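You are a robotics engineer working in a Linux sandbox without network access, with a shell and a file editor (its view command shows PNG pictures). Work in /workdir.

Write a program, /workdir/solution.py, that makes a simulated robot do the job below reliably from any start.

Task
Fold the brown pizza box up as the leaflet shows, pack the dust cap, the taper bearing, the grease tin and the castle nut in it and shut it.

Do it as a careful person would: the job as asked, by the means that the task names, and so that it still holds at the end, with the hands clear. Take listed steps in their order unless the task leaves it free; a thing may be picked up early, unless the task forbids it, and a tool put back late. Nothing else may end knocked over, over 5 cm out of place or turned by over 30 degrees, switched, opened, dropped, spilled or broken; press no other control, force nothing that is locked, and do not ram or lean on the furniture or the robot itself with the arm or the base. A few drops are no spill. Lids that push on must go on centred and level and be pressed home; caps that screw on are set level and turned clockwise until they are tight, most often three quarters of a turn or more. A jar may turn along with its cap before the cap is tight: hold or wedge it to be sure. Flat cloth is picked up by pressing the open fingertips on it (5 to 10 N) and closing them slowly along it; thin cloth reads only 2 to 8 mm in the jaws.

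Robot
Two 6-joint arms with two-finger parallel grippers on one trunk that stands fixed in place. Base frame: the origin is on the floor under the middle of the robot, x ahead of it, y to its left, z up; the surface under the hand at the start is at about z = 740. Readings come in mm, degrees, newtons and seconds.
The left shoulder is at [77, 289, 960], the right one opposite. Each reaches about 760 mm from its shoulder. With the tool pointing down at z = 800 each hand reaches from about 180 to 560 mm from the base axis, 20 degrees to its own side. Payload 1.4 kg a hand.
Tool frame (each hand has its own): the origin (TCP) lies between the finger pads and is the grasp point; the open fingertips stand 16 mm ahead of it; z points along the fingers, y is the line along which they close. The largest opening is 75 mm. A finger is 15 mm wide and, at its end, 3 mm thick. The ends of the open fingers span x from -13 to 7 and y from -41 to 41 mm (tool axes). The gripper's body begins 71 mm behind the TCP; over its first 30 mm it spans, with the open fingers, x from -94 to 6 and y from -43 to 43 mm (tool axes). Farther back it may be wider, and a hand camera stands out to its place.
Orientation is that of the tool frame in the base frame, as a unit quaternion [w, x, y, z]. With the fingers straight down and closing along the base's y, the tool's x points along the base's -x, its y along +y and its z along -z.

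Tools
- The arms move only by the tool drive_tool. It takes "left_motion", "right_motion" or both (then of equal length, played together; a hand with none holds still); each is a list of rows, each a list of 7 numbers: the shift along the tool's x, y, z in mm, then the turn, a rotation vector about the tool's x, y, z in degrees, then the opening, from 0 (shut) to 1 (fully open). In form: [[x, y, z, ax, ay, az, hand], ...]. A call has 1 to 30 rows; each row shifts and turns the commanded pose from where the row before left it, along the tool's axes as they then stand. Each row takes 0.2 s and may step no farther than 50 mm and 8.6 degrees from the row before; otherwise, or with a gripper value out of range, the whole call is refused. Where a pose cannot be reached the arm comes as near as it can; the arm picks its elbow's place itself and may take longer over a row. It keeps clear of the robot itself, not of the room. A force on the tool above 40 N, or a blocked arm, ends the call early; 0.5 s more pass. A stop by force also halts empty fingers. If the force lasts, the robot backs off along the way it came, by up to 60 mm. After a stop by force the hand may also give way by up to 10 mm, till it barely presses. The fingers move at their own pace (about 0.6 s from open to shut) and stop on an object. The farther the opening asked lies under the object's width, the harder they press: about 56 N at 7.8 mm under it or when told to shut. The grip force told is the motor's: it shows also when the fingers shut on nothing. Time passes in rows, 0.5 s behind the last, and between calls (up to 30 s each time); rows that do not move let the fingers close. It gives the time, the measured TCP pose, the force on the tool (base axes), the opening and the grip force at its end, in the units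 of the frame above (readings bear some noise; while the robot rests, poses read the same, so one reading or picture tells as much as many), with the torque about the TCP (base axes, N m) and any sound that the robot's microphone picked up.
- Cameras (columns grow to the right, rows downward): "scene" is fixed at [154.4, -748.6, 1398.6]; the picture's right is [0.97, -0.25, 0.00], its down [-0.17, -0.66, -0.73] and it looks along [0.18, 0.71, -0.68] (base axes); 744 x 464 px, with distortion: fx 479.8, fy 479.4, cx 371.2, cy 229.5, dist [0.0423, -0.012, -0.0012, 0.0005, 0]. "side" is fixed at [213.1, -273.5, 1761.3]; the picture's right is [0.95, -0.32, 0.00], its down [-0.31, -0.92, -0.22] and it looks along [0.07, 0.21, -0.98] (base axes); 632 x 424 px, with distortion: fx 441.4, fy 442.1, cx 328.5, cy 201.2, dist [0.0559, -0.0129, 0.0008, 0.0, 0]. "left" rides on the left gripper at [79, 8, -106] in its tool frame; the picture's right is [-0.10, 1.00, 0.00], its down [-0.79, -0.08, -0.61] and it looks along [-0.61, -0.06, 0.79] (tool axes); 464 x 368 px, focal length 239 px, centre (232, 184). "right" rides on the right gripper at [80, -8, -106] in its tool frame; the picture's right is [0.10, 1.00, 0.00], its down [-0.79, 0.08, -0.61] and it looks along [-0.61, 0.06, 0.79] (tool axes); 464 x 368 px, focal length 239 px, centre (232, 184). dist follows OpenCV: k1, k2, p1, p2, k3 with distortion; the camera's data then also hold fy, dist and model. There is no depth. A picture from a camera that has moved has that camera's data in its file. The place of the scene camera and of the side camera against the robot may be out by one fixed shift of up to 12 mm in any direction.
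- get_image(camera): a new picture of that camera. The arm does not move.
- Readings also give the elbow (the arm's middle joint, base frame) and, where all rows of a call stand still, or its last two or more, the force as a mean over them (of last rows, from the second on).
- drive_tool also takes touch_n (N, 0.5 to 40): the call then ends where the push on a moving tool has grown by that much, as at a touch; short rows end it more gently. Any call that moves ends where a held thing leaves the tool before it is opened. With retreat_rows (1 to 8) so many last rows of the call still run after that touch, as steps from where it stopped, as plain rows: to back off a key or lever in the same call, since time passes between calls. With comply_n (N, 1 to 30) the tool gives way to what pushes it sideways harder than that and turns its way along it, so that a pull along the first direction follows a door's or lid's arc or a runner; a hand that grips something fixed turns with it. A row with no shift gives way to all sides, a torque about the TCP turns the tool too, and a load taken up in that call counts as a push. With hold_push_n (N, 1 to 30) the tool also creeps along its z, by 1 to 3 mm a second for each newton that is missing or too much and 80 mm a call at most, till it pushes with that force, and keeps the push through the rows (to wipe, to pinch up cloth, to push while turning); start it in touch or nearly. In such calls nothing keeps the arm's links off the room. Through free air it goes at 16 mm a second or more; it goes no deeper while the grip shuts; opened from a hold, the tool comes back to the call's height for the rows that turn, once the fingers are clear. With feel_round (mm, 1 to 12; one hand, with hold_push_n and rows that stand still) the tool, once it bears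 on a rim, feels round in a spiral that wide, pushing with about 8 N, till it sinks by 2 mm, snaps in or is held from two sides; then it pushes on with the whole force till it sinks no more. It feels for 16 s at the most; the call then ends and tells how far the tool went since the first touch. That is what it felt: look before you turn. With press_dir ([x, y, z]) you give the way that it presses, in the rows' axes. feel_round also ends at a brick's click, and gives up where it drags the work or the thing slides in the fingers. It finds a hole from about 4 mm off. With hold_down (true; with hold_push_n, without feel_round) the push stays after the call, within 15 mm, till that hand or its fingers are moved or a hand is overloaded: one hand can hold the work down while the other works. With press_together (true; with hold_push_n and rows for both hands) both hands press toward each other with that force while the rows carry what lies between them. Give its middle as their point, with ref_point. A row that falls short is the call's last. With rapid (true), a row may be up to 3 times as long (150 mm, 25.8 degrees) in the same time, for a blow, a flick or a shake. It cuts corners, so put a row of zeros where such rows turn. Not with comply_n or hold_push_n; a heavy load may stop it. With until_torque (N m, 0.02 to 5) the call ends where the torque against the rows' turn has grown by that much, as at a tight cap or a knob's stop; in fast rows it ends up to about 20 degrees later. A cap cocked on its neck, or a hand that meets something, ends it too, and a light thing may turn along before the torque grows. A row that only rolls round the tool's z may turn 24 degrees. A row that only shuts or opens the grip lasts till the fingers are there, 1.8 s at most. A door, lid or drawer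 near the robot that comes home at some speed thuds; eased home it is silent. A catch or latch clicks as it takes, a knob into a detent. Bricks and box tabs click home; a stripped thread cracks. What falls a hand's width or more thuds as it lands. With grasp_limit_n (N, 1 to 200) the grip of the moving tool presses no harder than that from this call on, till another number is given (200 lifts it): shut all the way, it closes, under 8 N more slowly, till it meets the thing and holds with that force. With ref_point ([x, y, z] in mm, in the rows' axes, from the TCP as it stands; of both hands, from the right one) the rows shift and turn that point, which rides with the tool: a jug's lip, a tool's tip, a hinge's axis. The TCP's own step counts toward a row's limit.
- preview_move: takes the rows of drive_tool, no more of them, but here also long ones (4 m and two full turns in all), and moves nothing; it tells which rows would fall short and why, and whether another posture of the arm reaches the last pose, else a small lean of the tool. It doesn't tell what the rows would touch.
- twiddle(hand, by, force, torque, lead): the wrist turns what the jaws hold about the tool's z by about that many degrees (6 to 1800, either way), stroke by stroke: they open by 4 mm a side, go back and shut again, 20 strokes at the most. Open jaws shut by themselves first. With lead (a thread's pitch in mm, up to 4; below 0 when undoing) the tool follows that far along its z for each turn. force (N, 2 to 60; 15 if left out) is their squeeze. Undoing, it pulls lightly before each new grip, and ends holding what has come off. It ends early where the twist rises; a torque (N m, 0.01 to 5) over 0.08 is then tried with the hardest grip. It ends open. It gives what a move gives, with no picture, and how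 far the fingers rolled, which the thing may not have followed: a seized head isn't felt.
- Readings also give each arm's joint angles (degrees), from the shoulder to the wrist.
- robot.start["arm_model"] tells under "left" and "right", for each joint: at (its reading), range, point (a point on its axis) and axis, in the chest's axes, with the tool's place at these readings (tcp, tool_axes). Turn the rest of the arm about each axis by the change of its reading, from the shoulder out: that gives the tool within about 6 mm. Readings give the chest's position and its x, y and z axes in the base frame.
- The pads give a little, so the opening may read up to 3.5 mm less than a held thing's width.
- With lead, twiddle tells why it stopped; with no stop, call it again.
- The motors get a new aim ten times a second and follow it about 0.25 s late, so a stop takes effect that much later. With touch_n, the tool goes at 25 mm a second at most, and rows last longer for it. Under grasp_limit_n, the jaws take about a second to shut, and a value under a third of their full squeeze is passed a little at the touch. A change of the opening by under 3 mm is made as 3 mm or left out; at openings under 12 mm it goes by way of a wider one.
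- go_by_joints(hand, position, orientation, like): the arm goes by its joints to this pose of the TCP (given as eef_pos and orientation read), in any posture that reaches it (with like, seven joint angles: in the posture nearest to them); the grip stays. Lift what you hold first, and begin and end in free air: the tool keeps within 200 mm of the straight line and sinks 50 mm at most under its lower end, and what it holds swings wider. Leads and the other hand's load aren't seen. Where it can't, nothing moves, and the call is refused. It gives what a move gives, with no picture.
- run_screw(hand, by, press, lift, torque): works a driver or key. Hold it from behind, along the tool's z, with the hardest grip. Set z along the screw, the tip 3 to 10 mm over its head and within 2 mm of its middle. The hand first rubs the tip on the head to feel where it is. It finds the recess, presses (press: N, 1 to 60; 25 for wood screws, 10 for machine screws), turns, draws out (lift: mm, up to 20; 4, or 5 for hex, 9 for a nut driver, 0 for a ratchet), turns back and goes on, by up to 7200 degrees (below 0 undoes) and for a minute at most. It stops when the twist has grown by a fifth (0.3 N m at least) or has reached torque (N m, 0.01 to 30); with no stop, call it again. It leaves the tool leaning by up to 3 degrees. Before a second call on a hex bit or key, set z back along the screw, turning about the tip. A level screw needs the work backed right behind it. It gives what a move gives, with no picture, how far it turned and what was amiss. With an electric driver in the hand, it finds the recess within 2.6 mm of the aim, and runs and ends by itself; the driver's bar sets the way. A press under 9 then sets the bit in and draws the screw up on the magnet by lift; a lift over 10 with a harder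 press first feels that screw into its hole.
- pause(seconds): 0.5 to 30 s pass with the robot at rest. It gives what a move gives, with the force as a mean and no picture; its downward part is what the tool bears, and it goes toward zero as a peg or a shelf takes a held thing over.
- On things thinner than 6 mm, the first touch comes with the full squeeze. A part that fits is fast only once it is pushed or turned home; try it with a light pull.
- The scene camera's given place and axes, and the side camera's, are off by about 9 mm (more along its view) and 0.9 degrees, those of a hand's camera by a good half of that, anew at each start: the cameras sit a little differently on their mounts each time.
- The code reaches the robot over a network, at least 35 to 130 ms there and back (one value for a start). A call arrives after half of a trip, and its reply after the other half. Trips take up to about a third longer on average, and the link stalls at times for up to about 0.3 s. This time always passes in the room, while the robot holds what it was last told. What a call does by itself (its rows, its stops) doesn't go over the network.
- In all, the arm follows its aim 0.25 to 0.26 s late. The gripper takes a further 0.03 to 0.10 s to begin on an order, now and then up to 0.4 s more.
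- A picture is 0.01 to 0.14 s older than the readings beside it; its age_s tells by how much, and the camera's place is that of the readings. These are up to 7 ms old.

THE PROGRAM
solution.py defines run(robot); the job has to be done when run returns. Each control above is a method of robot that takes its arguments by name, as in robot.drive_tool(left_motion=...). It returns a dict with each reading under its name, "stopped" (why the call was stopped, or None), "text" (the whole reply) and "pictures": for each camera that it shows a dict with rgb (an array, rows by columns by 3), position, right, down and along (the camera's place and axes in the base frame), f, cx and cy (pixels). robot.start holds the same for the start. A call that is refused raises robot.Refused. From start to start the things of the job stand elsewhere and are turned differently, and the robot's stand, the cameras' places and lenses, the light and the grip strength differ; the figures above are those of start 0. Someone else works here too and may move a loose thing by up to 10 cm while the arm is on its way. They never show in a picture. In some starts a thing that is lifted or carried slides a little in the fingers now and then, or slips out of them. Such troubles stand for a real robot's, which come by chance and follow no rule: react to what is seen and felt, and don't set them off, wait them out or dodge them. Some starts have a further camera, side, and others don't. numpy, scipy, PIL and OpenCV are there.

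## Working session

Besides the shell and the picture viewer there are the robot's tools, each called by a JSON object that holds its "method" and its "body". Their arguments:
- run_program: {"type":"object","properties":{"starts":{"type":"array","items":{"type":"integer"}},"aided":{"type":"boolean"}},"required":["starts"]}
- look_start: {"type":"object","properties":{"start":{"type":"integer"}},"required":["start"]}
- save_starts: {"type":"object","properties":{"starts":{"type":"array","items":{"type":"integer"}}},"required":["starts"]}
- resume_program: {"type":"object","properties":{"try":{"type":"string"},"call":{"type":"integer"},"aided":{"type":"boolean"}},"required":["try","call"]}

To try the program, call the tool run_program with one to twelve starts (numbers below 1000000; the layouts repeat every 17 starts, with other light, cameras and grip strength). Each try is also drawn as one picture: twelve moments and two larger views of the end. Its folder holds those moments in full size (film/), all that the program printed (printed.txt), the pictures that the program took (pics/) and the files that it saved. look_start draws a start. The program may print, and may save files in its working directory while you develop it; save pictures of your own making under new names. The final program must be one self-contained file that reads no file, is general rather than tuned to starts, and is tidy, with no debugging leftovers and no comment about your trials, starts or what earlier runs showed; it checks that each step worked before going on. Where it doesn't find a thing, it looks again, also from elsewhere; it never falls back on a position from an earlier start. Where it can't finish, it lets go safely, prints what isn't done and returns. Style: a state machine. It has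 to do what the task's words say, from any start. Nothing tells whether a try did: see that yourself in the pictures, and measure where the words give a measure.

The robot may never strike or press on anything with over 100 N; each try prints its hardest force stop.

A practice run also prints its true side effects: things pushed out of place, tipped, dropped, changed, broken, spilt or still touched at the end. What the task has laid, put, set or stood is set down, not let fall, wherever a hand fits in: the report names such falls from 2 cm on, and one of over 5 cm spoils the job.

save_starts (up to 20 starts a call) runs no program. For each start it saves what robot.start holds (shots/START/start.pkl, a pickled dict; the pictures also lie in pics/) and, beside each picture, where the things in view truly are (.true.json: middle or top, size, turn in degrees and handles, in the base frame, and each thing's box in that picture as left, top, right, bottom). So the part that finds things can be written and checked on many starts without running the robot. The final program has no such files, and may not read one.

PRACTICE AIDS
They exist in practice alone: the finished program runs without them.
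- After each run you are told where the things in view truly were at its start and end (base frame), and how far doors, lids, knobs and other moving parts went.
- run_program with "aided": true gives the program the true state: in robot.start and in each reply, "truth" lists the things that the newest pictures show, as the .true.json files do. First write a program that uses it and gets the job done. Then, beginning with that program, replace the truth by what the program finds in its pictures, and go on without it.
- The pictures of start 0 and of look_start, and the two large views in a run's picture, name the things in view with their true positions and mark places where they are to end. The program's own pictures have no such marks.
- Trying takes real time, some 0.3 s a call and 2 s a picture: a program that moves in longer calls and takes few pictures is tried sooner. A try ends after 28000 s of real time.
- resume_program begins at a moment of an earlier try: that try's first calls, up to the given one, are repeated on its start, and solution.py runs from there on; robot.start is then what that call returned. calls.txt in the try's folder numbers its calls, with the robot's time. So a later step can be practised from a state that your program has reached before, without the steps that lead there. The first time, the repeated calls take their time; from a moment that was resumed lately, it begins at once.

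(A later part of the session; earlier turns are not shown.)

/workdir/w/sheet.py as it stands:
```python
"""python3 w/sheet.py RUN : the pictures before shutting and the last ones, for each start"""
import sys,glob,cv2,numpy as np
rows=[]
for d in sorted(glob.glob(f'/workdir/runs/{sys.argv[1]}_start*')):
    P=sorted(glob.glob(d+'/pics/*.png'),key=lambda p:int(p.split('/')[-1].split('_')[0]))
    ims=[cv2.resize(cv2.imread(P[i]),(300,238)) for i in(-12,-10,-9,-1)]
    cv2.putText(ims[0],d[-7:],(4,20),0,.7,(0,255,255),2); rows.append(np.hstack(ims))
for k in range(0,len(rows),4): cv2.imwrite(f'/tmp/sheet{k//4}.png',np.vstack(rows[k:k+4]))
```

View /tmp/sheet1.png

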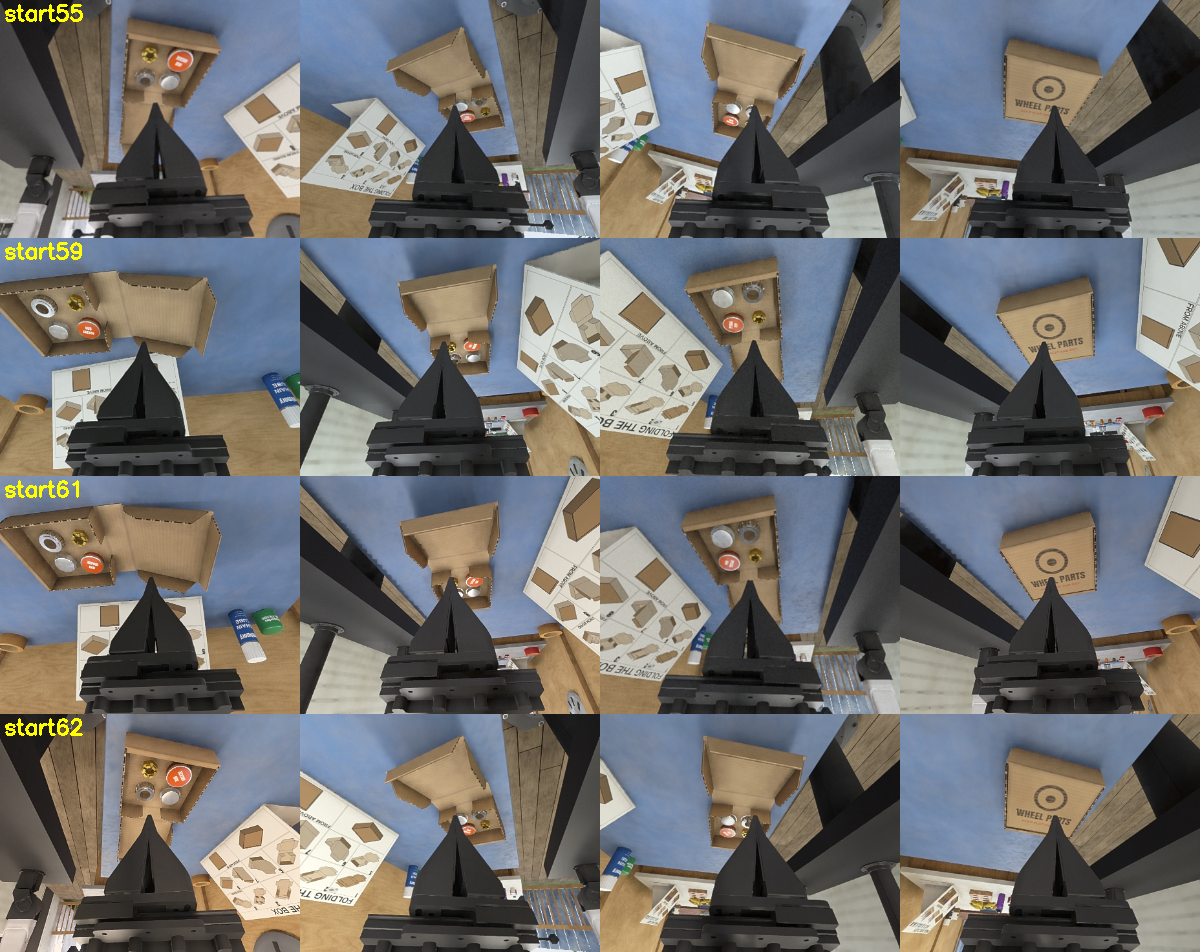

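{"method": "run_program", "body": {"starts": [51,56,57,58,60,63,64,65,66]}}

```text
start 51: the program ran to its end; ended at 1484 s after 613 calls; force stops 0; side effects: none; picture: runs/099_start51/film.png
truly, at the start (base frame, mm): brown pizza box middle [449.0, -31.0, 741.0], turned 13.0 degrees; dust cap middle [270.0, -410.0, 749.0], turned 45.0 degrees; brown pizza box inside top [449.0, -29.0, 743.0], turned 13.0 degrees; taper bearing middle [244.0, -315.0, 749.0], turned 17.0 degrees; grease tin middle [298.0, 372.0, 749.0], turned -105.0 degrees; castle nut middle [219.0, 212.0, 749.0], turned -19.0 degrees; brown pizza box left back ear middle [316.0, 55.0, 741.0], turned to 0.0 degrees (shut 90.0, open 0.0); brown pizza box left lid wing middle [300.0, 167.0, 741.0], turned to 0.0 degrees (shut 90.0, open 0.0); brown pizza box back wall middle [423.0, 81.0, 741.0], turned to -0.0 degrees (shut 90.0, open 0.0); brown pizza box lid middle [397.0, 187.0, 741.0], turned to 0.0 degrees (shut 90.0, open 0.0); brown pizza box left front ear middle [369.0, -168.0, 741.0], turned to -0.0 degrees (shut 90.0, open 0.0); brown pizza box left side middle [343.0, -56.0, 741.0], turned to 0.0 degrees (shut 90.0, open 0.0); brown pizza box lid flap middle [373.0, 289.0, 741.0], turned to 0.0 degrees (shut 90.0, open 0.0); brown pizza box right back ear middle [529.0, 105.0, 741.0], turned to 0.0 degrees (shut 90.0, open 0.0); brown pizza box right lid wing middle [493.0, 213.0, 741.0], turned to 0.0 degrees (shut 90.0, open 0.0); brown pizza box front wall middle [476.0, -143.0, 741.0], turned to -0.0 degrees (shut 90.0, open 0.0)
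truly, at the end (base frame, mm): brown pizza box middle [404.0, -63.0, 741.0], turned -2.0 degrees; dust cap middle [437.0, -97.0, 752.0], turned -123.0 degrees; brown pizza box inside top [404.0, -62.0, 743.0], turned -2.0 degrees; taper bearing middle [377.0, -94.0, 752.0], turned 53.0 degrees; grease tin middle [443.0, -28.0, 753.0], turned 77.0 degrees; castle nut middle [380.0, -32.0, 752.0], turned -16.0 degrees; brown pizza box wall top middle [401.0, -149.0, 792.0], turned to 92.5 degrees (shut 90.0, open 0.0); brown pizza box left front ear middle [346.0, -148.0, 767.0], turned to 89.6 degrees (shut 90.0, open 0.0); brown pizza box front wall middle [401.0, -153.0, 767.0], turned to 89.5 degrees (shut 90.0, open 0.0); brown pizza box inner wall middle [401.0, -145.0, 767.0], turned to 86.7 degrees (shut 90.0, open 0.0); brown pizza box lid flap middle [401.0, -141.0, 771.0], turned to 87.1 degrees (shut 90.0, open 0.0); brown pizza box right front ear middle [456.0, -151.0, 767.0], turned to 89.6 degrees (shut 90.0, open 0.0); brown pizza box left side middle [320.0, -61.0, 767.0], turned to 90.0 degrees (shut 90.0, open 0.0); brown pizza box left lid wing middle [324.0, -57.0, 772.0], turned to 89.4 degrees (shut 90.0, open 0.0); brown pizza box lid middle [404.0, -56.0, 792.0], turned to 92.6 degrees (shut 90.0, open 0.0); brown pizza box left back ear middle [351.0, 24.0, 767.0], turned to 89.5 degrees (shut 90.0, open 0.0)
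truly, parts that move: brown pizza box left back ear turns from 90 (shut) to 0 (open) degrees: 0 at the start, -70 to 151.6 on the way, 89.5 at the end; brown pizza box left lid wing turns from 90 (shut) to 0 (open) degrees: 0 at the start, 0 to 155 on the way, 89.4 at the end; brown pizza box back wall turns from 90 (shut) to 0 (open) degrees: -0 at the start, -2.2 to 90.5 on the way, 87.5 at the end; brown pizza box lid turns from 90 (shut) to 0 (open) degrees: 0 at the start, -1 to 92.6 on the way, 92.6 at the end; brown pizza box left front ear turns from 90 (shut) to 0 (open) degrees: -0 at the start, -70 to 152.6 on the way, 89.6 at the end; brown pizza box left side turns from 90 (shut) to 0 (open) degrees: 0 at the start, 0 to 158.3 on the way, 90 at the end; brown pizza box lid flap turns from 90 (shut) to 0 (open) degrees: 0 at the start, -20.8 to 110.3 on the way, 87.1 at the end; brown pizza box right back ear turns from 90 (shut) to 0 (open) degrees: 0 at the start, -74.8 to 152 on the way, 89.5 at the end
The box is folded, packed and shut.

start 56: the program ran to its end; ended at 1460 s after 618 calls; force stops 0; side effects: none; picture: runs/099_start56/film.png
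truly, at the start (base frame, mm): brown pizza box middle [394.0, -25.0, 741.0], turned 24.0 degrees; dust cap middle [266.0, -219.0, 749.0], turned 103.0 degrees; brown pizza box inside top [393.0, -23.0, 743.0], turned 24.0 degrees; taper bearing middle [490.0, -305.0, 749.0], turned -69.0 degrees; grease tin middle [505.0, 395.0, 749.0], turned 81.0 degrees; castle nut middle [260.0, 363.0, 749.0], turned -95.0 degrees; brown pizza box lid middle [305.0, 181.0, 741.0], turned to 0.0 degrees (shut 90.0, open 0.0); brown pizza box back wall middle [348.0, 80.0, 741.0], turned to -0.0 degrees (shut 90.0, open 0.0); brown pizza box left lid wing middle [212.0, 144.0, 741.0], turned to 0.0 degrees (shut 90.0, open 0.0); brown pizza box left back ear middle [248.0, 36.0, 741.0], turned to 0.0 degrees (shut 90.0, open 0.0); brown pizza box left side middle [294.0, -69.0, 741.0], turned to 0.0 degrees (shut 90.0, open 0.0); brown pizza box left front ear middle [340.0, -174.0, 741.0], turned to -0.0 degrees (shut 90.0, open 0.0); brown pizza box right lid wing middle [394.0, 223.0, 741.0], turned to 0.0 degrees (shut 90.0, open 0.0); brown pizza box right back ear middle [449.0, 124.0, 741.0], turned to 0.0 degrees (shut 90.0, open 0.0); brown pizza box lid flap middle [263.0, 277.0, 741.0], turned to 0.0 degrees (shut 90.0, open 0.0); brown pizza box front wall middle [440.0, -130.0, 741.0], turned to -0.0 degrees (shut 90.0, open 0.0)
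truly, at the end (base frame, mm): brown pizza box middle [398.0, -63.0, 741.0], turned -4.0 degrees; dust cap middle [427.0, -95.0, 752.0], turned 140.0 degrees; brown pizza box inside top [398.0, -61.0, 743.0], turned -4.0 degrees; taper bearing middle [368.0, -90.0, 752.0], turned -34.0 degrees; grease tin middle [431.0, -29.0, 753.0], turned -65.0 degrees; castle nut middle [369.0, -26.0, 752.0], turned -137.0 degrees; brown pizza box wall top middle [392.0, -149.0, 793.0], turned to 90.0 degrees (shut 90.0, open 0.0); brown pizza box left front ear middle [338.0, -145.0, 767.0], turned to 89.6 degrees (shut 90.0, open 0.0); brown pizza box front wall middle [392.0, -152.0, 767.0], turned to 89.4 degrees (shut 90.0, open 0.0); brown pizza box lid flap middle [393.0, -141.0, 773.0], turned to 87.5 degrees (shut 90.0, open 0.0); brown pizza box inner wall middle [392.0, -145.0, 767.0], turned to 89.2 degrees (shut 90.0, open 0.0); brown pizza box right front ear middle [447.0, -152.0, 767.0], turned to 89.6 degrees (shut 90.0, open 0.0); brown pizza box left lid wing middle [319.0, -54.0, 773.0], turned to 90.6 degrees (shut 90.0, open 0.0); brown pizza box left side middle [314.0, -57.0, 767.0], turned to 90.3 degrees (shut 90.0, open 0.0); brown pizza box lid middle [398.0, -56.0, 793.0], turned to 92.1 degrees (shut 90.0, open 0.0); brown pizza box left back ear middle [348.0, 26.0, 767.0], turned to 89.5 degrees (shut 90.0, open 0.0)
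truly, parts that move: brown pizza box lid turns from 90 (shut) to 0 (open) degrees: 0 at the start, -1 to 92.1 on the way, 92.1 at the end; brown pizza box back wall turns from 90 (shut) to 0 (open) degrees: -0 at the start, -2.2 to 90.5 on the way, 87.5 at the end; brown pizza box left lid wing turns from 90 (shut) to 0 (open) degrees: 0 at the start, 0 to 156.9 on the way, 90.6 at the end; brown pizza box left back ear turns from 90 (shut) to 0 (open) degrees: 0 at the start, -63.5 to 151.6 on the way, 89.5 at the end; brown pizza box left side turns from 90 (shut) to 0 (open) degrees: 0 at the start, 0 to 156.3 on the way, 90.3 at the end; brown pizza box left front ear turns from 90 (shut) to 0 (open) degrees: -0 at the start, -63.6 to 152.7 on the way, 89.6 at the end; brown pizza box right lid wing turns from 90 (shut) to 0 (open) degrees: 0 at the start, 0 to 157.1 on the way, 90.2 at the end; brown pizza box right back ear turns from 90 (shut) to 0 (open) degrees: 0 at the start, -75.8 to 148.7 on the way, 89.5 at the end
The box is folded, packed and shut.

start 57: the program ran to its end; ended at 1743 s after 676 calls; force stops 0; side effects: none; picture: runs/099_start57/film.png
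truly, at the start (base frame, mm): brown pizza box middle [416.0, -185.0, 741.0], turned 19.0 degrees; dust cap middle [338.0, -495.0, 749.0], turned -120.0 degrees; brown pizza box inside top [416.0, -183.0, 743.0], turned 19.0 degrees; taper bearing middle [653.0, -376.0, 749.0], turned -35.0 degrees; grease tin middle [288.0, 312.0, 749.0], turned 45.0 degrees; castle nut middle [299.0, 388.0, 749.0], turned -168.0 degrees; brown pizza box left front ear middle [350.0, -329.0, 741.0], turned to -0.0 degrees (shut 90.0, open 0.0); brown pizza box inner wall middle [472.0, -348.0, 741.0], turned to 0.0 degrees (shut 90.0, open 0.0); brown pizza box wall top middle [463.0, -321.0, 741.0], turned to -0.0 degrees (shut 90.0, open 0.0); brown pizza box lid flap middle [311.0, 127.0, 741.0], turned to 0.0 degrees (shut 90.0, open 0.0); brown pizza box front wall middle [453.0, -293.0, 741.0], turned to -0.0 degrees (shut 90.0, open 0.0); brown pizza box left side middle [313.0, -220.0, 741.0], turned to 0.0 degrees (shut 90.0, open 0.0); chain lube can cap middle [810.0, 400.0, 895.0], turned -90.0 degrees
truly, at the end (base frame, mm): brown pizza box middle [383.0, -95.0, 741.0], turned -8.0 degrees; dust cap middle [406.0, -141.0, 752.0], turned 30.0 degrees; brown pizza box inside top [384.0, -93.0, 743.0], turned -8.0 degrees; taper bearing middle [350.0, -122.0, 752.0], turned 3.0 degrees; grease tin middle [426.0, -91.0, 752.0], turned -161.0 degrees; castle nut middle [356.0, -63.0, 752.0], turned 97.0 degrees; brown pizza box wall top middle [371.0, -180.0, 792.0], turned to 92.4 degrees (shut 90.0, open 0.0); brown pizza box left front ear middle [317.0, -172.0, 767.0], turned to 89.6 degrees (shut 90.0, open 0.0); brown pizza box front wall middle [370.0,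 -183.0, 767.0], turned to 89.5 degrees (shut 90.0, open 0.0); brown pizza box inner wall middle [371.0, -176.0, 767.0], turned to 86.8 degrees (shut 90.0, open 0.0); brown pizza box lid flap middle [372.0, -172.0, 771.0], turned to 86.9 degrees (shut 90.0, open 0.0); brown pizza box right front ear middle [425.0, -188.0, 767.0], turned to 89.6 degrees (shut 90.0, open 0.0); brown pizza box lid middle [384.0, -88.0, 792.0], turned to 92.7 degrees (shut 90.0, open 0.0); brown pizza box left lid wing middle [305.0, -79.0, 772.0], turned to 89.5 degrees (shut 90.0, open 0.0); brown pizza box left side middle [300.0, -83.0, 767.0], turned to 89.6 degrees (shut 90.0, open 0.0); brown pizza box right lid wing middle [462.0, -102.0, 772.0], turned to 91.1 degrees (shut 90.0, open 0.0)
truly, parts that move: brown pizza box left front ear turns from 90 (shut) to 0 (open) degrees: -0 at the start, -74.6 to 151.9 on the way, 89.6 at the end; brown pizza box inner wall turns from 90 (shut) to 0 (open) degrees: 0 at the start, 0 to 99.7 on the way, 86.8 at the end; brown pizza box wall top turns from 90 (shut) to 0 (open) degrees: -0 at the start, -0 to 98.1 on the way, 92.4 at the end; brown pizza box lid flap turns from 90 (shut) to 0 (open) degrees: 0 at the start, -18.1 to 114.3 on the way, 86.9 at the end; brown pizza box front wall turns from 90 (shut) to 0 (open) degrees: -0 at the start, -0 to 90.5 on the way, 89.5 at the end; brown pizza box left side turns from 90 (shut) to 0 (open) degrees: 0 at the start, 0 to 159.7 on the way, 89.6 at the end; brown pizza box right lid wing turns from 90 (shut) to 0 (open) degrees: 0 at the start, 0 to 158.6 on the way, 91.1 at the end; brown pizza box lid turns from 90 (shut) to 0 (open) degrees: 0 at the start, -0.9 to 123.7 on the way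, 92.7 at the end
The box is folded, packed and shut.

start 58: the program ran to its end; ended at 1588 s after 677 calls; force stops 0; side effects: none; picture: runs/099_start58/film.png
truly, at the start (base frame, mm): brown pizza box middle [433.0, -53.0, 741.0], turned 0.0 degrees; dust cap middle [291.0, -372.0, 749.0], turned -15.0 degrees; brown pizza box inside top [433.0, -51.0, 743.0], turned 0.0 degrees; taper bearing middle [398.0, -391.0, 749.0], turned -2.0 degrees; grease tin middle [548.0, 400.0, 749.0], turned -127.0 degrees; castle nut middle [306.0, 323.0, 749.0], turned 110.0 degrees; brown pizza box left front ear middle [323.0, -167.0, 741.0], turned to -0.0 degrees (shut 90.0, open 0.0); brown pizza box left side middle [323.0, -52.0, 741.0], turned to 0.0 degrees (shut 90.0, open 0.0); brown pizza box front wall middle [433.0, -168.0, 741.0], turned to -0.0 degrees (shut 90.0, open 0.0); brown pizza box wall top middle [433.0, -196.0, 741.0], turned to -0.0 degrees (shut 90.0, open 0.0); brown pizza box left lid wing middle [335.0, 175.0, 741.0], turned to 0.0 degrees (shut 90.0, open 0.0); brown pizza box left back ear middle [324.0, 62.0, 741.0], turned to 0.0 degrees (shut 90.0, open 0.0); brown pizza box inner wall middle [432.0, -225.0, 741.0], turned to -0.0 degrees (shut 90.0, open 0.0); brown pizza box lid middle [434.0, 172.0, 741.0], turned to 0.0 degrees (shut 90.0, open 0.0); brown pizza box back wall middle [434.0, 62.0, 741.0], turned to -0.0 degrees (shut 90.0, open 0.0); brown pizza box lid flap middle [434.0, 276.0, 741.0], turned to 0.0 degrees (shut 90.0, open 0.0)
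truly, at the end (base frame, mm): brown pizza box middle [371.0, -66.0, 741.0], turned -3.0 degrees; dust cap middle [402.0, -100.0, 752.0], turned 119.0 degrees; brown pizza box inside top [371.0, -65.0, 743.0], turned -3.0 degrees; taper bearing middle [340.0, -96.0, 752.0], turned 50.0 degrees; grease tin middle [406.0, -36.0, 753.0], turned 89.0 degrees; castle nut middle [343.0, -31.0, 752.0], turned 42.0 degrees; brown pizza box wall top middle [367.0, -152.0, 792.0], turned to 93.3 degrees (shut 90.0, open 0.0); brown pizza box left front ear middle [313.0, -150.0, 767.0], turned to 89.6 degrees (shut 90.0, open 0.0); brown pizza box front wall middle [367.0, -156.0, 767.0], turned to 89.5 degrees (shut 90.0, open 0.0); brown pizza box lid flap middle [368.0, -144.0, 772.0], turned to 87.3 degrees (shut 90.0, open 0.0); brown pizza box inner wall middle [367.0, -149.0, 767.0], turned to 85.9 degrees (shut 90.0, open 0.0); brown pizza box right front ear middle [422.0, -155.0, 767.0], turned to 89.6 degrees (shut 90.0, open 0.0); brown pizza box left side middle [287.0, -63.0, 767.0], turned to 90.0 degrees (shut 90.0, open 0.0); brown pizza box left lid wing middle [292.0, -59.0, 773.0], turned to 90.1 degrees (shut 90.0, open 0.0); brown pizza box lid middle [372.0, -59.0, 793.0], turned to 92.3 degrees (shut 90.0, open 0.0); brown pizza box left back ear middle [320.0, 22.0, 767.0], turned to 89.5 degrees (shut 90.0, open 0.0)
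truly, parts that move: brown pizza box left front ear turns from 90 (shut) to 0 (open) degrees: -0 at the start, -69.8 to 152.1 on the way, 89.6 at the end; brown pizza box left side turns from 90 (shut) to 0 (open) degrees: 0 at the start, 0 to 158.2 on the way, 90 at the end; brown pizza box front wall turns from 90 (shut) to 0 (open) degrees: -0 at the start, -0 to 90.5 on the way, 89.5 at the end; brown pizza box wall top turns from 90 (shut) to 0 (open) degrees: -0 at the start, -0 to 98.1 on the way, 93.3 at the end; brown pizza box left lid wing turns from 90 (shut) to 0 (open) degrees: 0 at the start, 0 to 156.6 on the way, 90.1 at the end; brown pizza box left back ear turns from 90 (shut) to 0 (open) degrees: 0 at the start, -69.8 to 153.2 on the way, 89.5 at the end; brown pizza box inner wall turns from 90 (shut) to 0 (open) degrees: -0 at the start, -0 to 99.6 on the way, 85.9 at the end; brown pizza box lid turns from 90 (shut) to 0 (open) degrees: 0 at the start, -0.9 to 92.3 on the way, 92.3 at the end
packing: stopped in row 5 (left hand): the held thing left the tool; the commanded pose is now the measured one
The box is folded, packed and shut.

start 60: the program ran to its end; ended at 1697 s after 691 calls; force stops 0; side effects: none; picture: runs/099_start60/film.png
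truly, at the start (base frame, mm): brown pizza box middle [346.0, 172.0, 741.0], turned -169.0 degrees; dust cap middle [241.0, -210.0, 749.0], turned 169.0 degrees; brown pizza box inside top [346.0, 170.0, 743.0], turned -169.0 degrees; taper bearing middle [474.0, -336.0, 749.0], turned 101.0 degrees; grease tin middle [405.0, 461.0, 749.0], turned 84.0 degrees; castle nut middle [460.0, 389.0, 749.0], turned 94.0 degrees; brown pizza box right lid wing middle [292.0, -71.0, 741.0], turned to 0.0 degrees (shut 90.0, open 0.0); brown pizza box right back ear middle [260.0, 39.0, 741.0], turned to 0.0 degrees (shut 90.0, open 0.0); brown pizza box lid middle [389.0, -48.0, 741.0], turned to 0.0 degrees (shut 90.0, open 0.0); brown pizza box back wall middle [368.0, 59.0, 741.0], turned to -0.0 degrees (shut 90.0, open 0.0); brown pizza box lid flap middle [408.0, -151.0, 741.0], turned to 0.0 degrees (shut 90.0, open 0.0); brown pizza box front wall middle [324.0, 284.0, 741.0], turned to -0.0 degrees (shut 90.0, open 0.0); brown pizza box wall top middle [319.0, 313.0, 741.0], turned to -0.0 degrees (shut 90.0, open 0.0); brown pizza box right side middle [238.0, 151.0, 741.0], turned to 0.0 degrees (shut 90.0, open 0.0); brown pizza box right front ear middle [217.0, 264.0, 741.0], turned to -0.0 degrees (shut 90.0, open 0.0); brown pizza box inner wall middle [313.0, 341.0, 741.0], turned to 0.0 degrees (shut 90.0, open 0.0)
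truly, at the end (base frame, mm): brown pizza box middle [392.0, 66.0, 741.0], turned -178.0 degrees; dust cap middle [428.0, 32.0, 752.0], turned -130.0 degrees; brown pizza box inside top [392.0, 65.0, 743.0], turned -178.0 degrees; taper bearing middle [363.0, 31.0, 752.0], turned 147.0 degrees; castle nut middle [359.0, 99.0, 752.0], turned 55.0 degrees; brown pizza box wall top middle [389.0, 152.0, 792.0], turned to 92.5 degrees (shut 90.0, open 0.0); brown pizza box right front ear middle [334.0, 150.0, 767.0], turned to 89.6 degrees (shut 90.0, open 0.0); brown pizza box front wall middle [388.0, 156.0, 767.0], turned to 89.5 degrees (shut 90.0, open 0.0); brown pizza box lid flap middle [389.0, 144.0, 773.0], turned to 87.6 degrees (shut 90.0, open 0.0); brown pizza box inner wall middle [389.0, 148.0, 767.0], turned to 86.7 degrees (shut 90.0, open 0.0); brown pizza box left front ear middle [443.0, 154.0, 767.0], turned to 89.6 degrees (shut 90.0, open 0.0); brown pizza box right lid wing middle [313.0, 59.0, 773.0], turned to 89.9 degrees (shut 90.0, open 0.0); brown pizza box right side middle [308.0, 63.0, 767.0], turned to 90.0 degrees (shut 90.0, open 0.0); brown pizza box lid middle [392.0, 59.0, 793.0], turned to 92.1 degrees (shut 90.0, open 0.0); brown pizza box right back ear middle [340.0, -22.0, 767.0], turned to 89.5 degrees (shut 90.0, open 0.0); brown pizza box left lid wing middle [472.0, 66.0, 773.0], turned to 89.9 degrees (shut 90.0, open 0.0)
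truly, parts that move: brown pizza box right lid wing turns from 90 (shut) to 0 (open) degrees: 0 at the start, 0 to 156.1 on the way, 89.9 at the end; brown pizza box right back ear turns from 90 (shut) to 0 (open) degrees: 0 at the start, -74.1 to 152.3 on the way, 89.5 at the end; brown pizza box lid turns from 90 (shut) to 0 (open) degrees: 0 at the start, -0.9 to 92.1 on the way, 92.1 at the end; brown pizza box back wall turns from 90 (shut) to 0 (open) degrees: -0 at the start, -2.2 to 90.5 on the way, 87.5 at the end; brown pizza box lid flap turns from 90 (shut) to 0 (open) degrees: 0 at the start, -16.1 to 109.3 on the way, 87.6 at the end; brown pizza box front wall turns from 90 (shut) to 0 (open) degrees: -0 at the start, -0.5 to 90.6 on the way, 89.5 at the end; brown pizza box wall top turns from 90 (shut) to 0 (open) degrees: -0 at the start, -0 to 98.4 on the way, 92.5 at the end; brown pizza box right side turns from 90 (shut) to 0 (open) degrees: 0 at the start, 0 to 159.6 on the way, 90 at the end
packing: stopped in row 5 (right hand): the held thing left the tool; the commanded pose is now the measured one
packing: stopped in row 6 (right hand): the held thing left the tool; the commanded pose is now the measured one
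The box is folded, packed and shut.

start 63: the program ran to its end; ended at 1582 s after 628 calls; force stops 0; side effects: none; picture: runs/099_start63/film.png
truly, at the start (base frame, mm): brown pizza box middle [491.0, 22.0, 741.0], turned -11.0 degrees; dust cap middle [299.0, -281.0, 749.0], turned -37.0 degrees; brown pizza box inside top [492.0, 24.0, 743.0], turned -11.0 degrees; taper bearing middle [397.0, -302.0, 749.0], turned 20.0 degrees; grease tin middle [354.0, 414.0, 749.0], turned 63.0 degrees; castle nut middle [484.0, 504.0, 749.0], turned 93.0 degrees; brown pizza box left front ear middle [363.0, -70.0, 741.0], turned to -0.0 degrees (shut 90.0, open 0.0); brown pizza box left side middle [384.0, 43.0, 741.0], turned to 0.0 degrees (shut 90.0, open 0.0); brown pizza box left back ear middle [405.0, 155.0, 741.0], turned to 0.0 degrees (shut 90.0, open 0.0); brown pizza box left lid wing middle [436.0, 265.0, 741.0], turned to 0.0 degrees (shut 90.0, open 0.0); brown pizza box front wall middle [470.0, -90.0, 741.0], turned to -0.0 degrees (shut 90.0, open 0.0); brown pizza box wall top middle [465.0, -119.0, 741.0], turned to -0.0 degrees (shut 90.0, open 0.0); brown pizza box inner wall middle [460.0, -147.0, 741.0], turned to 0.0 degrees (shut 90.0, open 0.0); brown pizza box lid middle [533.0, 243.0, 741.0], turned to 0.0 degrees (shut 90.0, open 0.0); brown pizza box back wall middle [513.0, 135.0, 741.0], turned to -0.0 degrees (shut 90.0, open 0.0); brown pizza box lid flap middle [552.0, 346.0, 741.0], turned to 0.0 degrees (shut 90.0, open 0.0)
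truly, at the end (base frame, mm): brown pizza box middle [399.0, -61.0, 741.0], turned -2.0 degrees; dust cap middle [431.0, -96.0, 752.0], turned 34.0 degrees; brown pizza box inside top [399.0, -60.0, 743.0], turned -2.0 degrees; taper bearing middle [366.0, -93.0, 752.0], turned 55.0 degrees; grease tin middle [438.0, -27.0, 753.0], turned -90.0 degrees; castle nut middle [370.0, -23.0, 752.0], turned -17.0 degrees; brown pizza box wall top middle [395.0, -147.0, 793.0], turned to 90.3 degrees (shut 90.0, open 0.0); brown pizza box left front ear middle [341.0, -145.0, 767.0], turned to 89.6 degrees (shut 90.0, open 0.0); brown pizza box front wall middle [395.0, -151.0, 767.0], turned to 89.4 degrees (shut 90.0, open 0.0); brown pizza box inner wall middle [396.0, -143.0, 767.0], turned to 88.9 degrees (shut 90.0, open 0.0); brown pizza box lid flap middle [396.0, -139.0, 770.0], turned to 86.7 degrees (shut 90.0, open 0.0); brown pizza box right front ear middle [450.0, -149.0, 767.0], turned to 89.6 degrees (shut 90.0, open 0.0); brown pizza box left side middle [315.0, -58.0, 767.0], turned to 89.8 degrees (shut 90.0, open 0.0); brown pizza box left lid wing middle [320.0, -54.0, 772.0], turned to 90.3 degrees (shut 90.0, open 0.0); brown pizza box lid middle [399.0, -54.0, 792.0], turned to 93.0 degrees (shut 90.0, open 0.0); brown pizza box left back ear middle [347.0, 27.0, 767.0], turned to 89.5 degrees (shut 90.0, open 0.0)
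truly, parts that move: brown pizza box left front ear turns from 90 (shut) to 0 (open) degrees: -0 at the start, -72.1 to 151.4 on the way, 89.6 at the end; brown pizza box left side turns from 90 (shut) to 0 (open) degrees: 0 at the start, 0 to 158.9 on the way, 89.8 at the end; brown pizza box left back ear turns from 90 (shut) to 0 (open) degrees: 0 at the start, -72.1 to 152.4 on the way, 89.5 at the end; brown pizza box left lid wing turns from 90 (shut) to 0 (open) degrees: 0 at the start, -0.4 to 156.2 on the way, 90.3 at the end; brown pizza box front wall turns from 90 (shut) to 0 (open) degrees: -0 at the start, -0.6 to 90.6 on the way, 89.4 at the end; brown pizza box wall top turns from 90 (shut) to 0 (open) degrees: -0 at the start, -0 to 98.5 on the way, 90.3 at the end; brown pizza box inner wall turns from 90 (shut) to 0 (open) degrees: 0 at the start, 0 to 98.4 on the way, 88.9 at the end; brown pizza box lid turns from 90 (shut) to 0 (open) degrees: 0 at the start, -1 to 93 on the way, 93 at the end
The box is folded, packed and shut.

start 64: the program ran to its end; ended at 1601 s after 668 calls; force stops 0; side effects: none; picture: runs/099_start64/film.png
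truly, at the start (base frame, mm): brown pizza box middle [390.0, -109.0, 741.0], turned 7.0 degrees; dust cap middle [346.0, -384.0, 749.0], turned 177.0 degrees; brown pizza box inside top [389.0, -107.0, 743.0], turned 7.0 degrees; taper bearing middle [432.0, -500.0, 749.0], turned 83.0 degrees; grease tin middle [467.0, 290.0, 749.0], turned -107.0 degrees; castle nut middle [645.0, 208.0, 749.0], turned -149.0 degrees; brown pizza box wall top middle [407.0, -252.0, 741.0], turned to -0.0 degrees (shut 90.0, open 0.0); brown pizza box front wall middle [404.0, -223.0, 741.0], turned to -0.0 degrees (shut 90.0, open 0.0); brown pizza box left front ear middle [295.0, -237.0, 741.0], turned to -0.0 degrees (shut 90.0, open 0.0); brown pizza box inner wall middle [411.0, -280.0, 741.0], turned to -0.0 degrees (shut 90.0, open 0.0); brown pizza box left side middle [281.0, -123.0, 741.0], turned to 0.0 degrees (shut 90.0, open 0.0); brown pizza box right front ear middle [513.0, -210.0, 741.0], turned to -0.0 degrees (shut 90.0, open 0.0); brown pizza box right side middle [498.0, -96.0, 741.0], turned to 0.0 degrees (shut 90.0, open 0.0); brown pizza box lid flap middle [349.0, 218.0, 741.0], turned to 0.0 degrees (shut 90.0, open 0.0); brown pizza box back wall middle [375.0, 5.0, 741.0], turned to -0.0 degrees (shut 90.0, open 0.0); brown pizza box left back ear middle [267.0, -9.0, 741.0], turned to 0.0 degrees (shut 90.0, open 0.0)
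truly, at the end (base frame, mm): brown pizza box middle [389.0, -64.0, 741.0], turned -3.0 degrees; dust cap middle [422.0, -96.0, 752.0], turned -48.0 degrees; brown pizza box inside top [389.0, -62.0, 743.0], turned -3.0 degrees; grease tin middle [427.0, -28.0, 753.0], turned 122.0 degrees; castle nut middle [362.0, -29.0, 752.0], turned 163.0 degrees; brown pizza box wall top middle [385.0, -149.0, 792.0], turned to 91.3 degrees (shut 90.0, open 0.0); brown pizza box left front ear middle [330.0, -146.0, 767.0], turned to 89.6 degrees (shut 90.0, open 0.0); brown pizza box front wall middle [385.0, -153.0, 767.0], turned to 89.5 degrees (shut 90.0, open 0.0); brown pizza box lid flap middle [385.0, -141.0, 772.0], turned to 87.4 degrees (shut 90.0, open 0.0); brown pizza box inner wall middle [385.0, -146.0, 767.0], turned to 87.9 degrees (shut 90.0, open 0.0); brown pizza box right front ear middle [439.0, -152.0, 767.0], turned to 89.6 degrees (shut 90.0, open 0.0); brown pizza box left lid wing middle [310.0, -56.0, 773.0], turned to 90.4 degrees (shut 90.0, open 0.0); brown pizza box left side middle [306.0, -59.0, 767.0], turned to 90.8 degrees (shut 90.0, open 0.0); brown pizza box lid middle [390.0, -56.0, 793.0], turned to 92.2 degrees (shut 90.0, open 0.0); brown pizza box left back ear middle [339.0, 25.0, 767.0], turned to 89.5 degrees (shut 90.0, open 0.0); brown pizza box right lid wing middle [469.0, -64.0, 773.0], turned to 89.1 degrees (shut 90.0, open 0.0)
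truly, parts that move: brown pizza box wall top turns from 90 (shut) to 0 (open) degrees: -0 at the start, -0 to 98.4 on the way, 91.3 at the end; brown pizza box front wall turns from 90 (shut) to 0 (open) degrees: -0 at the start, -0.1 to 90.5 on the way, 89.5 at the end; brown pizza box left front ear turns from 90 (shut) to 0 (open) degrees: -0 at the start, -78.7 to 152.1 on the way, 89.6 at the end; brown pizza box inner wall turns from 90 (shut) to 0 (open) degrees: -0 at the start, -0 to 103.6 on the way, 87.9 at the end; brown pizza box left side turns from 90 (shut) to 0 (open) degrees: 0 at the start, 0 to 161 on the way, 90.8 at the end; brown pizza box right front ear turns from 90 (shut) to 0 (open) degrees: -0 at the start, -77.4 to 151.7 on the way, 89.6 at the end; brown pizza box right side turns from 90 (shut) to 0 (open) degrees: 0 at the start, 0 to 160.6 on the way, 90.1 at the end; brown pizza box lid flap turns from 90 (shut) to 0 (open) degrees: 0 at the start, -15.3 to 111.3 on the way, 87.4 at the end
The box is folded, packed and shut.

start 65: the program ran to its end; ended at 1575 s after 627 calls; force stops 0; side effects: none; picture: runs/099_start65/film.png
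truly, at the start (base frame, mm): brown pizza box middle [408.0, -96.0, 741.0], turned -19.0 degrees; dust cap middle [375.0, -377.0, 749.0], turned 5.0 degrees; brown pizza box inside top [408.0, -94.0, 743.0], turned -19.0 degrees; taper bearing middle [604.0, -317.0, 749.0], turned -63.0 degrees; grease tin middle [330.0, 361.0, 749.0], turned 85.0 degrees; castle nut middle [594.0, 318.0, 749.0], turned -172.0 degrees; brown pizza box inner wall middle [351.0, -258.0, 741.0], turned to -0.0 degrees (shut 90.0, open 0.0); brown pizza box wall top middle [360.0, -231.0, 741.0], turned to -0.0 degrees (shut 90.0, open 0.0); brown pizza box lid flap middle [516.0, 215.0, 741.0], turned to 0.0 degrees (shut 90.0, open 0.0); brown pizza box front wall middle [370.0, -204.0, 741.0], turned to -0.0 degrees (shut 90.0, open 0.0); brown pizza box left front ear middle [266.0, -168.0, 741.0], turned to -0.0 degrees (shut 90.0, open 0.0); brown pizza box left lid wing middle [389.0, 152.0, 741.0], turned to 0.0 degrees (shut 90.0, open 0.0); brown pizza box right front ear middle [473.0, -240.0, 741.0], turned to -0.0 degrees (shut 90.0, open 0.0)
truly, at the end (base frame, mm): brown pizza box middle [389.0, -67.0, 741.0], turned -3.0 degrees; dust cap middle [418.0, -104.0, 752.0], turned 138.0 degrees; brown pizza box inside top [389.0, -65.0, 743.0], turned -3.0 degrees; taper bearing middle [354.0, -100.0, 752.0], turned -26.0 degrees; grease tin middle [425.0, -36.0, 753.0], turned -60.0 degrees; castle nut middle [356.0, -34.0, 752.0], turned 169.0 degrees; brown pizza box wall top middle [385.0, -153.0, 793.0], turned to 88.5 degrees (shut 90.0, open 0.0); brown pizza box left front ear middle [330.0, -150.0, 767.0], turned to 89.6 degrees (shut 90.0, open 0.0);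 brown pizza box front wall middle [384.0, -156.0, 767.0], turned to 89.4 degrees (shut 90.0, open 0.0); brown pizza box inner wall middle [385.0, -149.0, 768.0], turned to 90.7 degrees (shut 90.0, open 0.0); brown pizza box lid flap middle [385.0, -144.0, 769.0], turned to 86.4 degrees (shut 90.0, open 0.0); brown pizza box right front ear middle [439.0, -156.0, 767.0], turned to 89.6 degrees (shut 90.0, open 0.0); brown pizza box left side middle [306.0, -62.0, 767.0], turned to 90.6 degrees (shut 90.0, open 0.0); brown pizza box left lid wing middle [310.0, -59.0, 771.0], turned to 91.2 degrees (shut 90.0, open 0.0); brown pizza box lid middle [390.0, -60.0, 791.0], turned to 93.4 degrees (shut 90.0, open 0.0); brown pizza box left back ear middle [339.0, 22.0, 767.0], turned to 89.5 degrees (shut 90.0, open 0.0)
truly, parts that move: brown pizza box inner wall turns from 90 (shut) to 0 (open) degrees: -0 at the start, -0 to 110.5 on the way, 90.7 at the end; brown pizza box wall top turns from 90 (shut) to 0 (open) degrees: -0 at the start, -0 to 98.4 on the way, 88.5 at the end; brown pizza box lid flap turns from 90 (shut) to 0 (open) degrees: 0 at the start, -19.2 to 109.3 on the way, 86.4 at the end; brown pizza box front wall turns from 90 (shut) to 0 (open) degrees: -0 at the start, -0.6 to 90.6 on the way, 89.4 at the end; brown pizza box left front ear turns from 90 (shut) to 0 (open) degrees: -0 at the start, -74.8 to 151.5 on the way, 89.6 at the end; brown pizza box left lid wing turns from 90 (shut) to 0 (open) degrees: 0 at the start, -0.3 to 157.9 on the way, 91.2 at the end; brown pizza box right front ear turns from 90 (shut) to 0 (open) degrees: -0 at the start, -75.1 to 151.5 on the way, 89.6 at the end; brown pizza box lid turns from 90 (shut) to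 0 (open) degrees: 0 at the start, -0.9 to 93.4 on the way, 93.4 at the end
The box is folded, packed and shut.

start 66: the program ran to its end; ended at 1623 s after 647 calls; force stops 0; side effects: none; picture: runs/099_start66/film.png
truly, at the start (base frame, mm): brown pizza box middle [433.0, 36.0, 741.0], turned 8.0 degrees; dust cap middle [308.0, -211.0, 749.0], turned 71.0 degrees; brown pizza box inside top [433.0, 38.0, 743.0], turned 8.0 degrees; taper bearing middle [242.0, -6.0, 749.0], turned -170.0 degrees; grease tin middle [589.0, 337.0, 749.0], turned -11.0 degrees; castle nut middle [439.0, 486.0, 749.0], turned 51.0 degrees; brown pizza box lid middle [401.0, 258.0, 741.0], turned to 0.0 degrees (shut 90.0, open 0.0); brown pizza box left side middle [324.0, 21.0, 741.0], turned to 0.0 degrees (shut 90.0, open 0.0); brown pizza box left lid wing middle [302.0, 247.0, 741.0], turned to 0.0 degrees (shut 90.0, open 0.0); brown pizza box left front ear middle [341.0, -93.0, 741.0], turned to -0.0 degrees (shut 90.0, open 0.0); brown pizza box back wall middle [417.0, 150.0, 741.0], turned to -0.0 degrees (shut 90.0, open 0.0); brown pizza box lid flap middle [386.0, 362.0, 741.0], turned to 0.0 degrees (shut 90.0, open 0.0); brown pizza box left back ear middle [308.0, 134.0, 741.0], turned to 0.0 degrees (shut 90.0, open 0.0); brown pizza box right lid wing middle [499.0, 275.0, 741.0], turned to 0.0 degrees (shut 90.0, open 0.0); brown pizza box right back ear middle [525.0, 165.0, 741.0], turned to 0.0 degrees (shut 90.0, open 0.0); brown pizza box front wall middle [449.0, -78.0, 741.0], turned to -0.0 degrees (shut 90.0, open 0.0)
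truly, at the end (base frame, mm): brown pizza box middle [386.0, -59.0, 741.0], turned -3.0 degrees; dust cap middle [418.0, -91.0, 752.0], turned 171.0 degrees; brown pizza box inside top [386.0, -57.0, 743.0], turned -3.0 degrees; taper bearing middle [357.0, -87.0, 752.0], turned -162.0 degrees; grease tin middle [420.0, -25.0, 753.0], turned -130.0 degrees; castle nut middle [358.0, -24.0, 752.0], turned -17.0 degrees; brown pizza box wall top middle [382.0, -145.0, 792.0], turned to 92.3 degrees (shut 90.0, open 0.0); brown pizza box left front ear middle [328.0, -142.0, 767.0], turned to 89.6 degrees (shut 90.0, open 0.0); brown pizza box front wall middle [382.0, -148.0, 767.0], turned to 89.5 degrees (shut 90.0, open 0.0); brown pizza box inner wall middle [382.0, -141.0, 767.0], turned to 86.9 degrees (shut 90.0, open 0.0); brown pizza box lid flap middle [383.0, -136.0, 770.0], turned to 86.8 degrees (shut 90.0, open 0.0); brown pizza box right front ear middle [437.0, -147.0, 767.0], turned to 89.6 degrees (shut 90.0, open 0.0); brown pizza box left side middle [303.0, -55.0, 767.0], turned to 90.1 degrees (shut 90.0, open 0.0); brown pizza box left lid wing middle [307.0, -51.0, 772.0], turned to 90.8 degrees (shut 90.0, open 0.0); brown pizza box lid middle [387.0, -52.0, 792.0], turned to 92.9 degrees (shut 90.0, open 0.0); brown pizza box left back ear middle [335.0, 30.0, 767.0], turned to 89.5 degrees (shut 90.0, open 0.0)
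truly, parts that move: brown pizza box lid turns from 90 (shut) to 0 (open) degrees: 0 at the start, -1 to 92.9 on the way, 92.9 at the end; brown pizza box left side turns from 90 (shut) to 0 (open) degrees: 0 at the start, 0 to 158.3 on the way, 90.1 at the end; brown pizza box left lid wing turns from 90 (shut) to 0 (open) degrees: 0 at the start, 0 to 157.6 on the way, 90.8 at the end; brown pizza box left front ear turns from 90 (shut) to 0 (open) degrees: -0 at the start, -70 to 151.9 on the way, 89.6 at the end; brown pizza box back wall turns from 90 (shut) to 0 (open) degrees: -0 at the start, -2.2 to 90.5 on the way, 87.5 at the end; brown pizza box lid flap turns from 90 (shut) to 0 (open) degrees: 0 at the start, -19.4 to 114.6 on the way, 86.8 at the end; brown pizza box left back ear turns from 90 (shut) to 0 (open) degrees: 0 at the start, -70 to 151.6 on the way, 89.5 at the end; brown pizza box right lid wing turns from 90 (shut) to 0 (open) degrees: 0 at the start, 0 to 156.8 on the way, 90.3 at the end
The box is folded, packed and shut.
```

```bash
cd /workdir; python3 w/sheet.py 099; ls runs/099_start57/pics | grep png | tail -32 | tr '\n' ' '
python3 - <<'EOF'
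import glob,cv2,numpy as np
P=sorted(glob.glob('/workdir/runs/099_start57/pics/*.png'),key=lambda p:int(p.split('/')[-1].split('_')[0]))[-20:]
ims=[]
for p in P:
    im=cv2.resize(cv2.imread(p),(300,238)); cv2.putText(im,p.split('/')[-1][:-4],(4,20),0,.6,(0,255,255),2); ims.append(im)
cv2.imwrite('/tmp/s57.png',np.vstack([np.hstack(ims[i:i+4]) for i in range(0,20,4)]))
EOF
```

```text
565_right.png 567_left.png 569_left.png 571_left.png 579_right.png 581_left.png 583_left.png 585_left.png 589_right.png 605_right.png 620_left.png 637_left.png 652_left.png 654_left.png 656_left.png 659_right.png 679_left.png 681_left.png 684_right.png 686_right.png 689_left.png 691_left.png 693_left.png 697_right.png 716_left.png 719_left.png 722_right.png 724_right.png 731_right.png 733_right.png 736_left.png 738_left.png 
```

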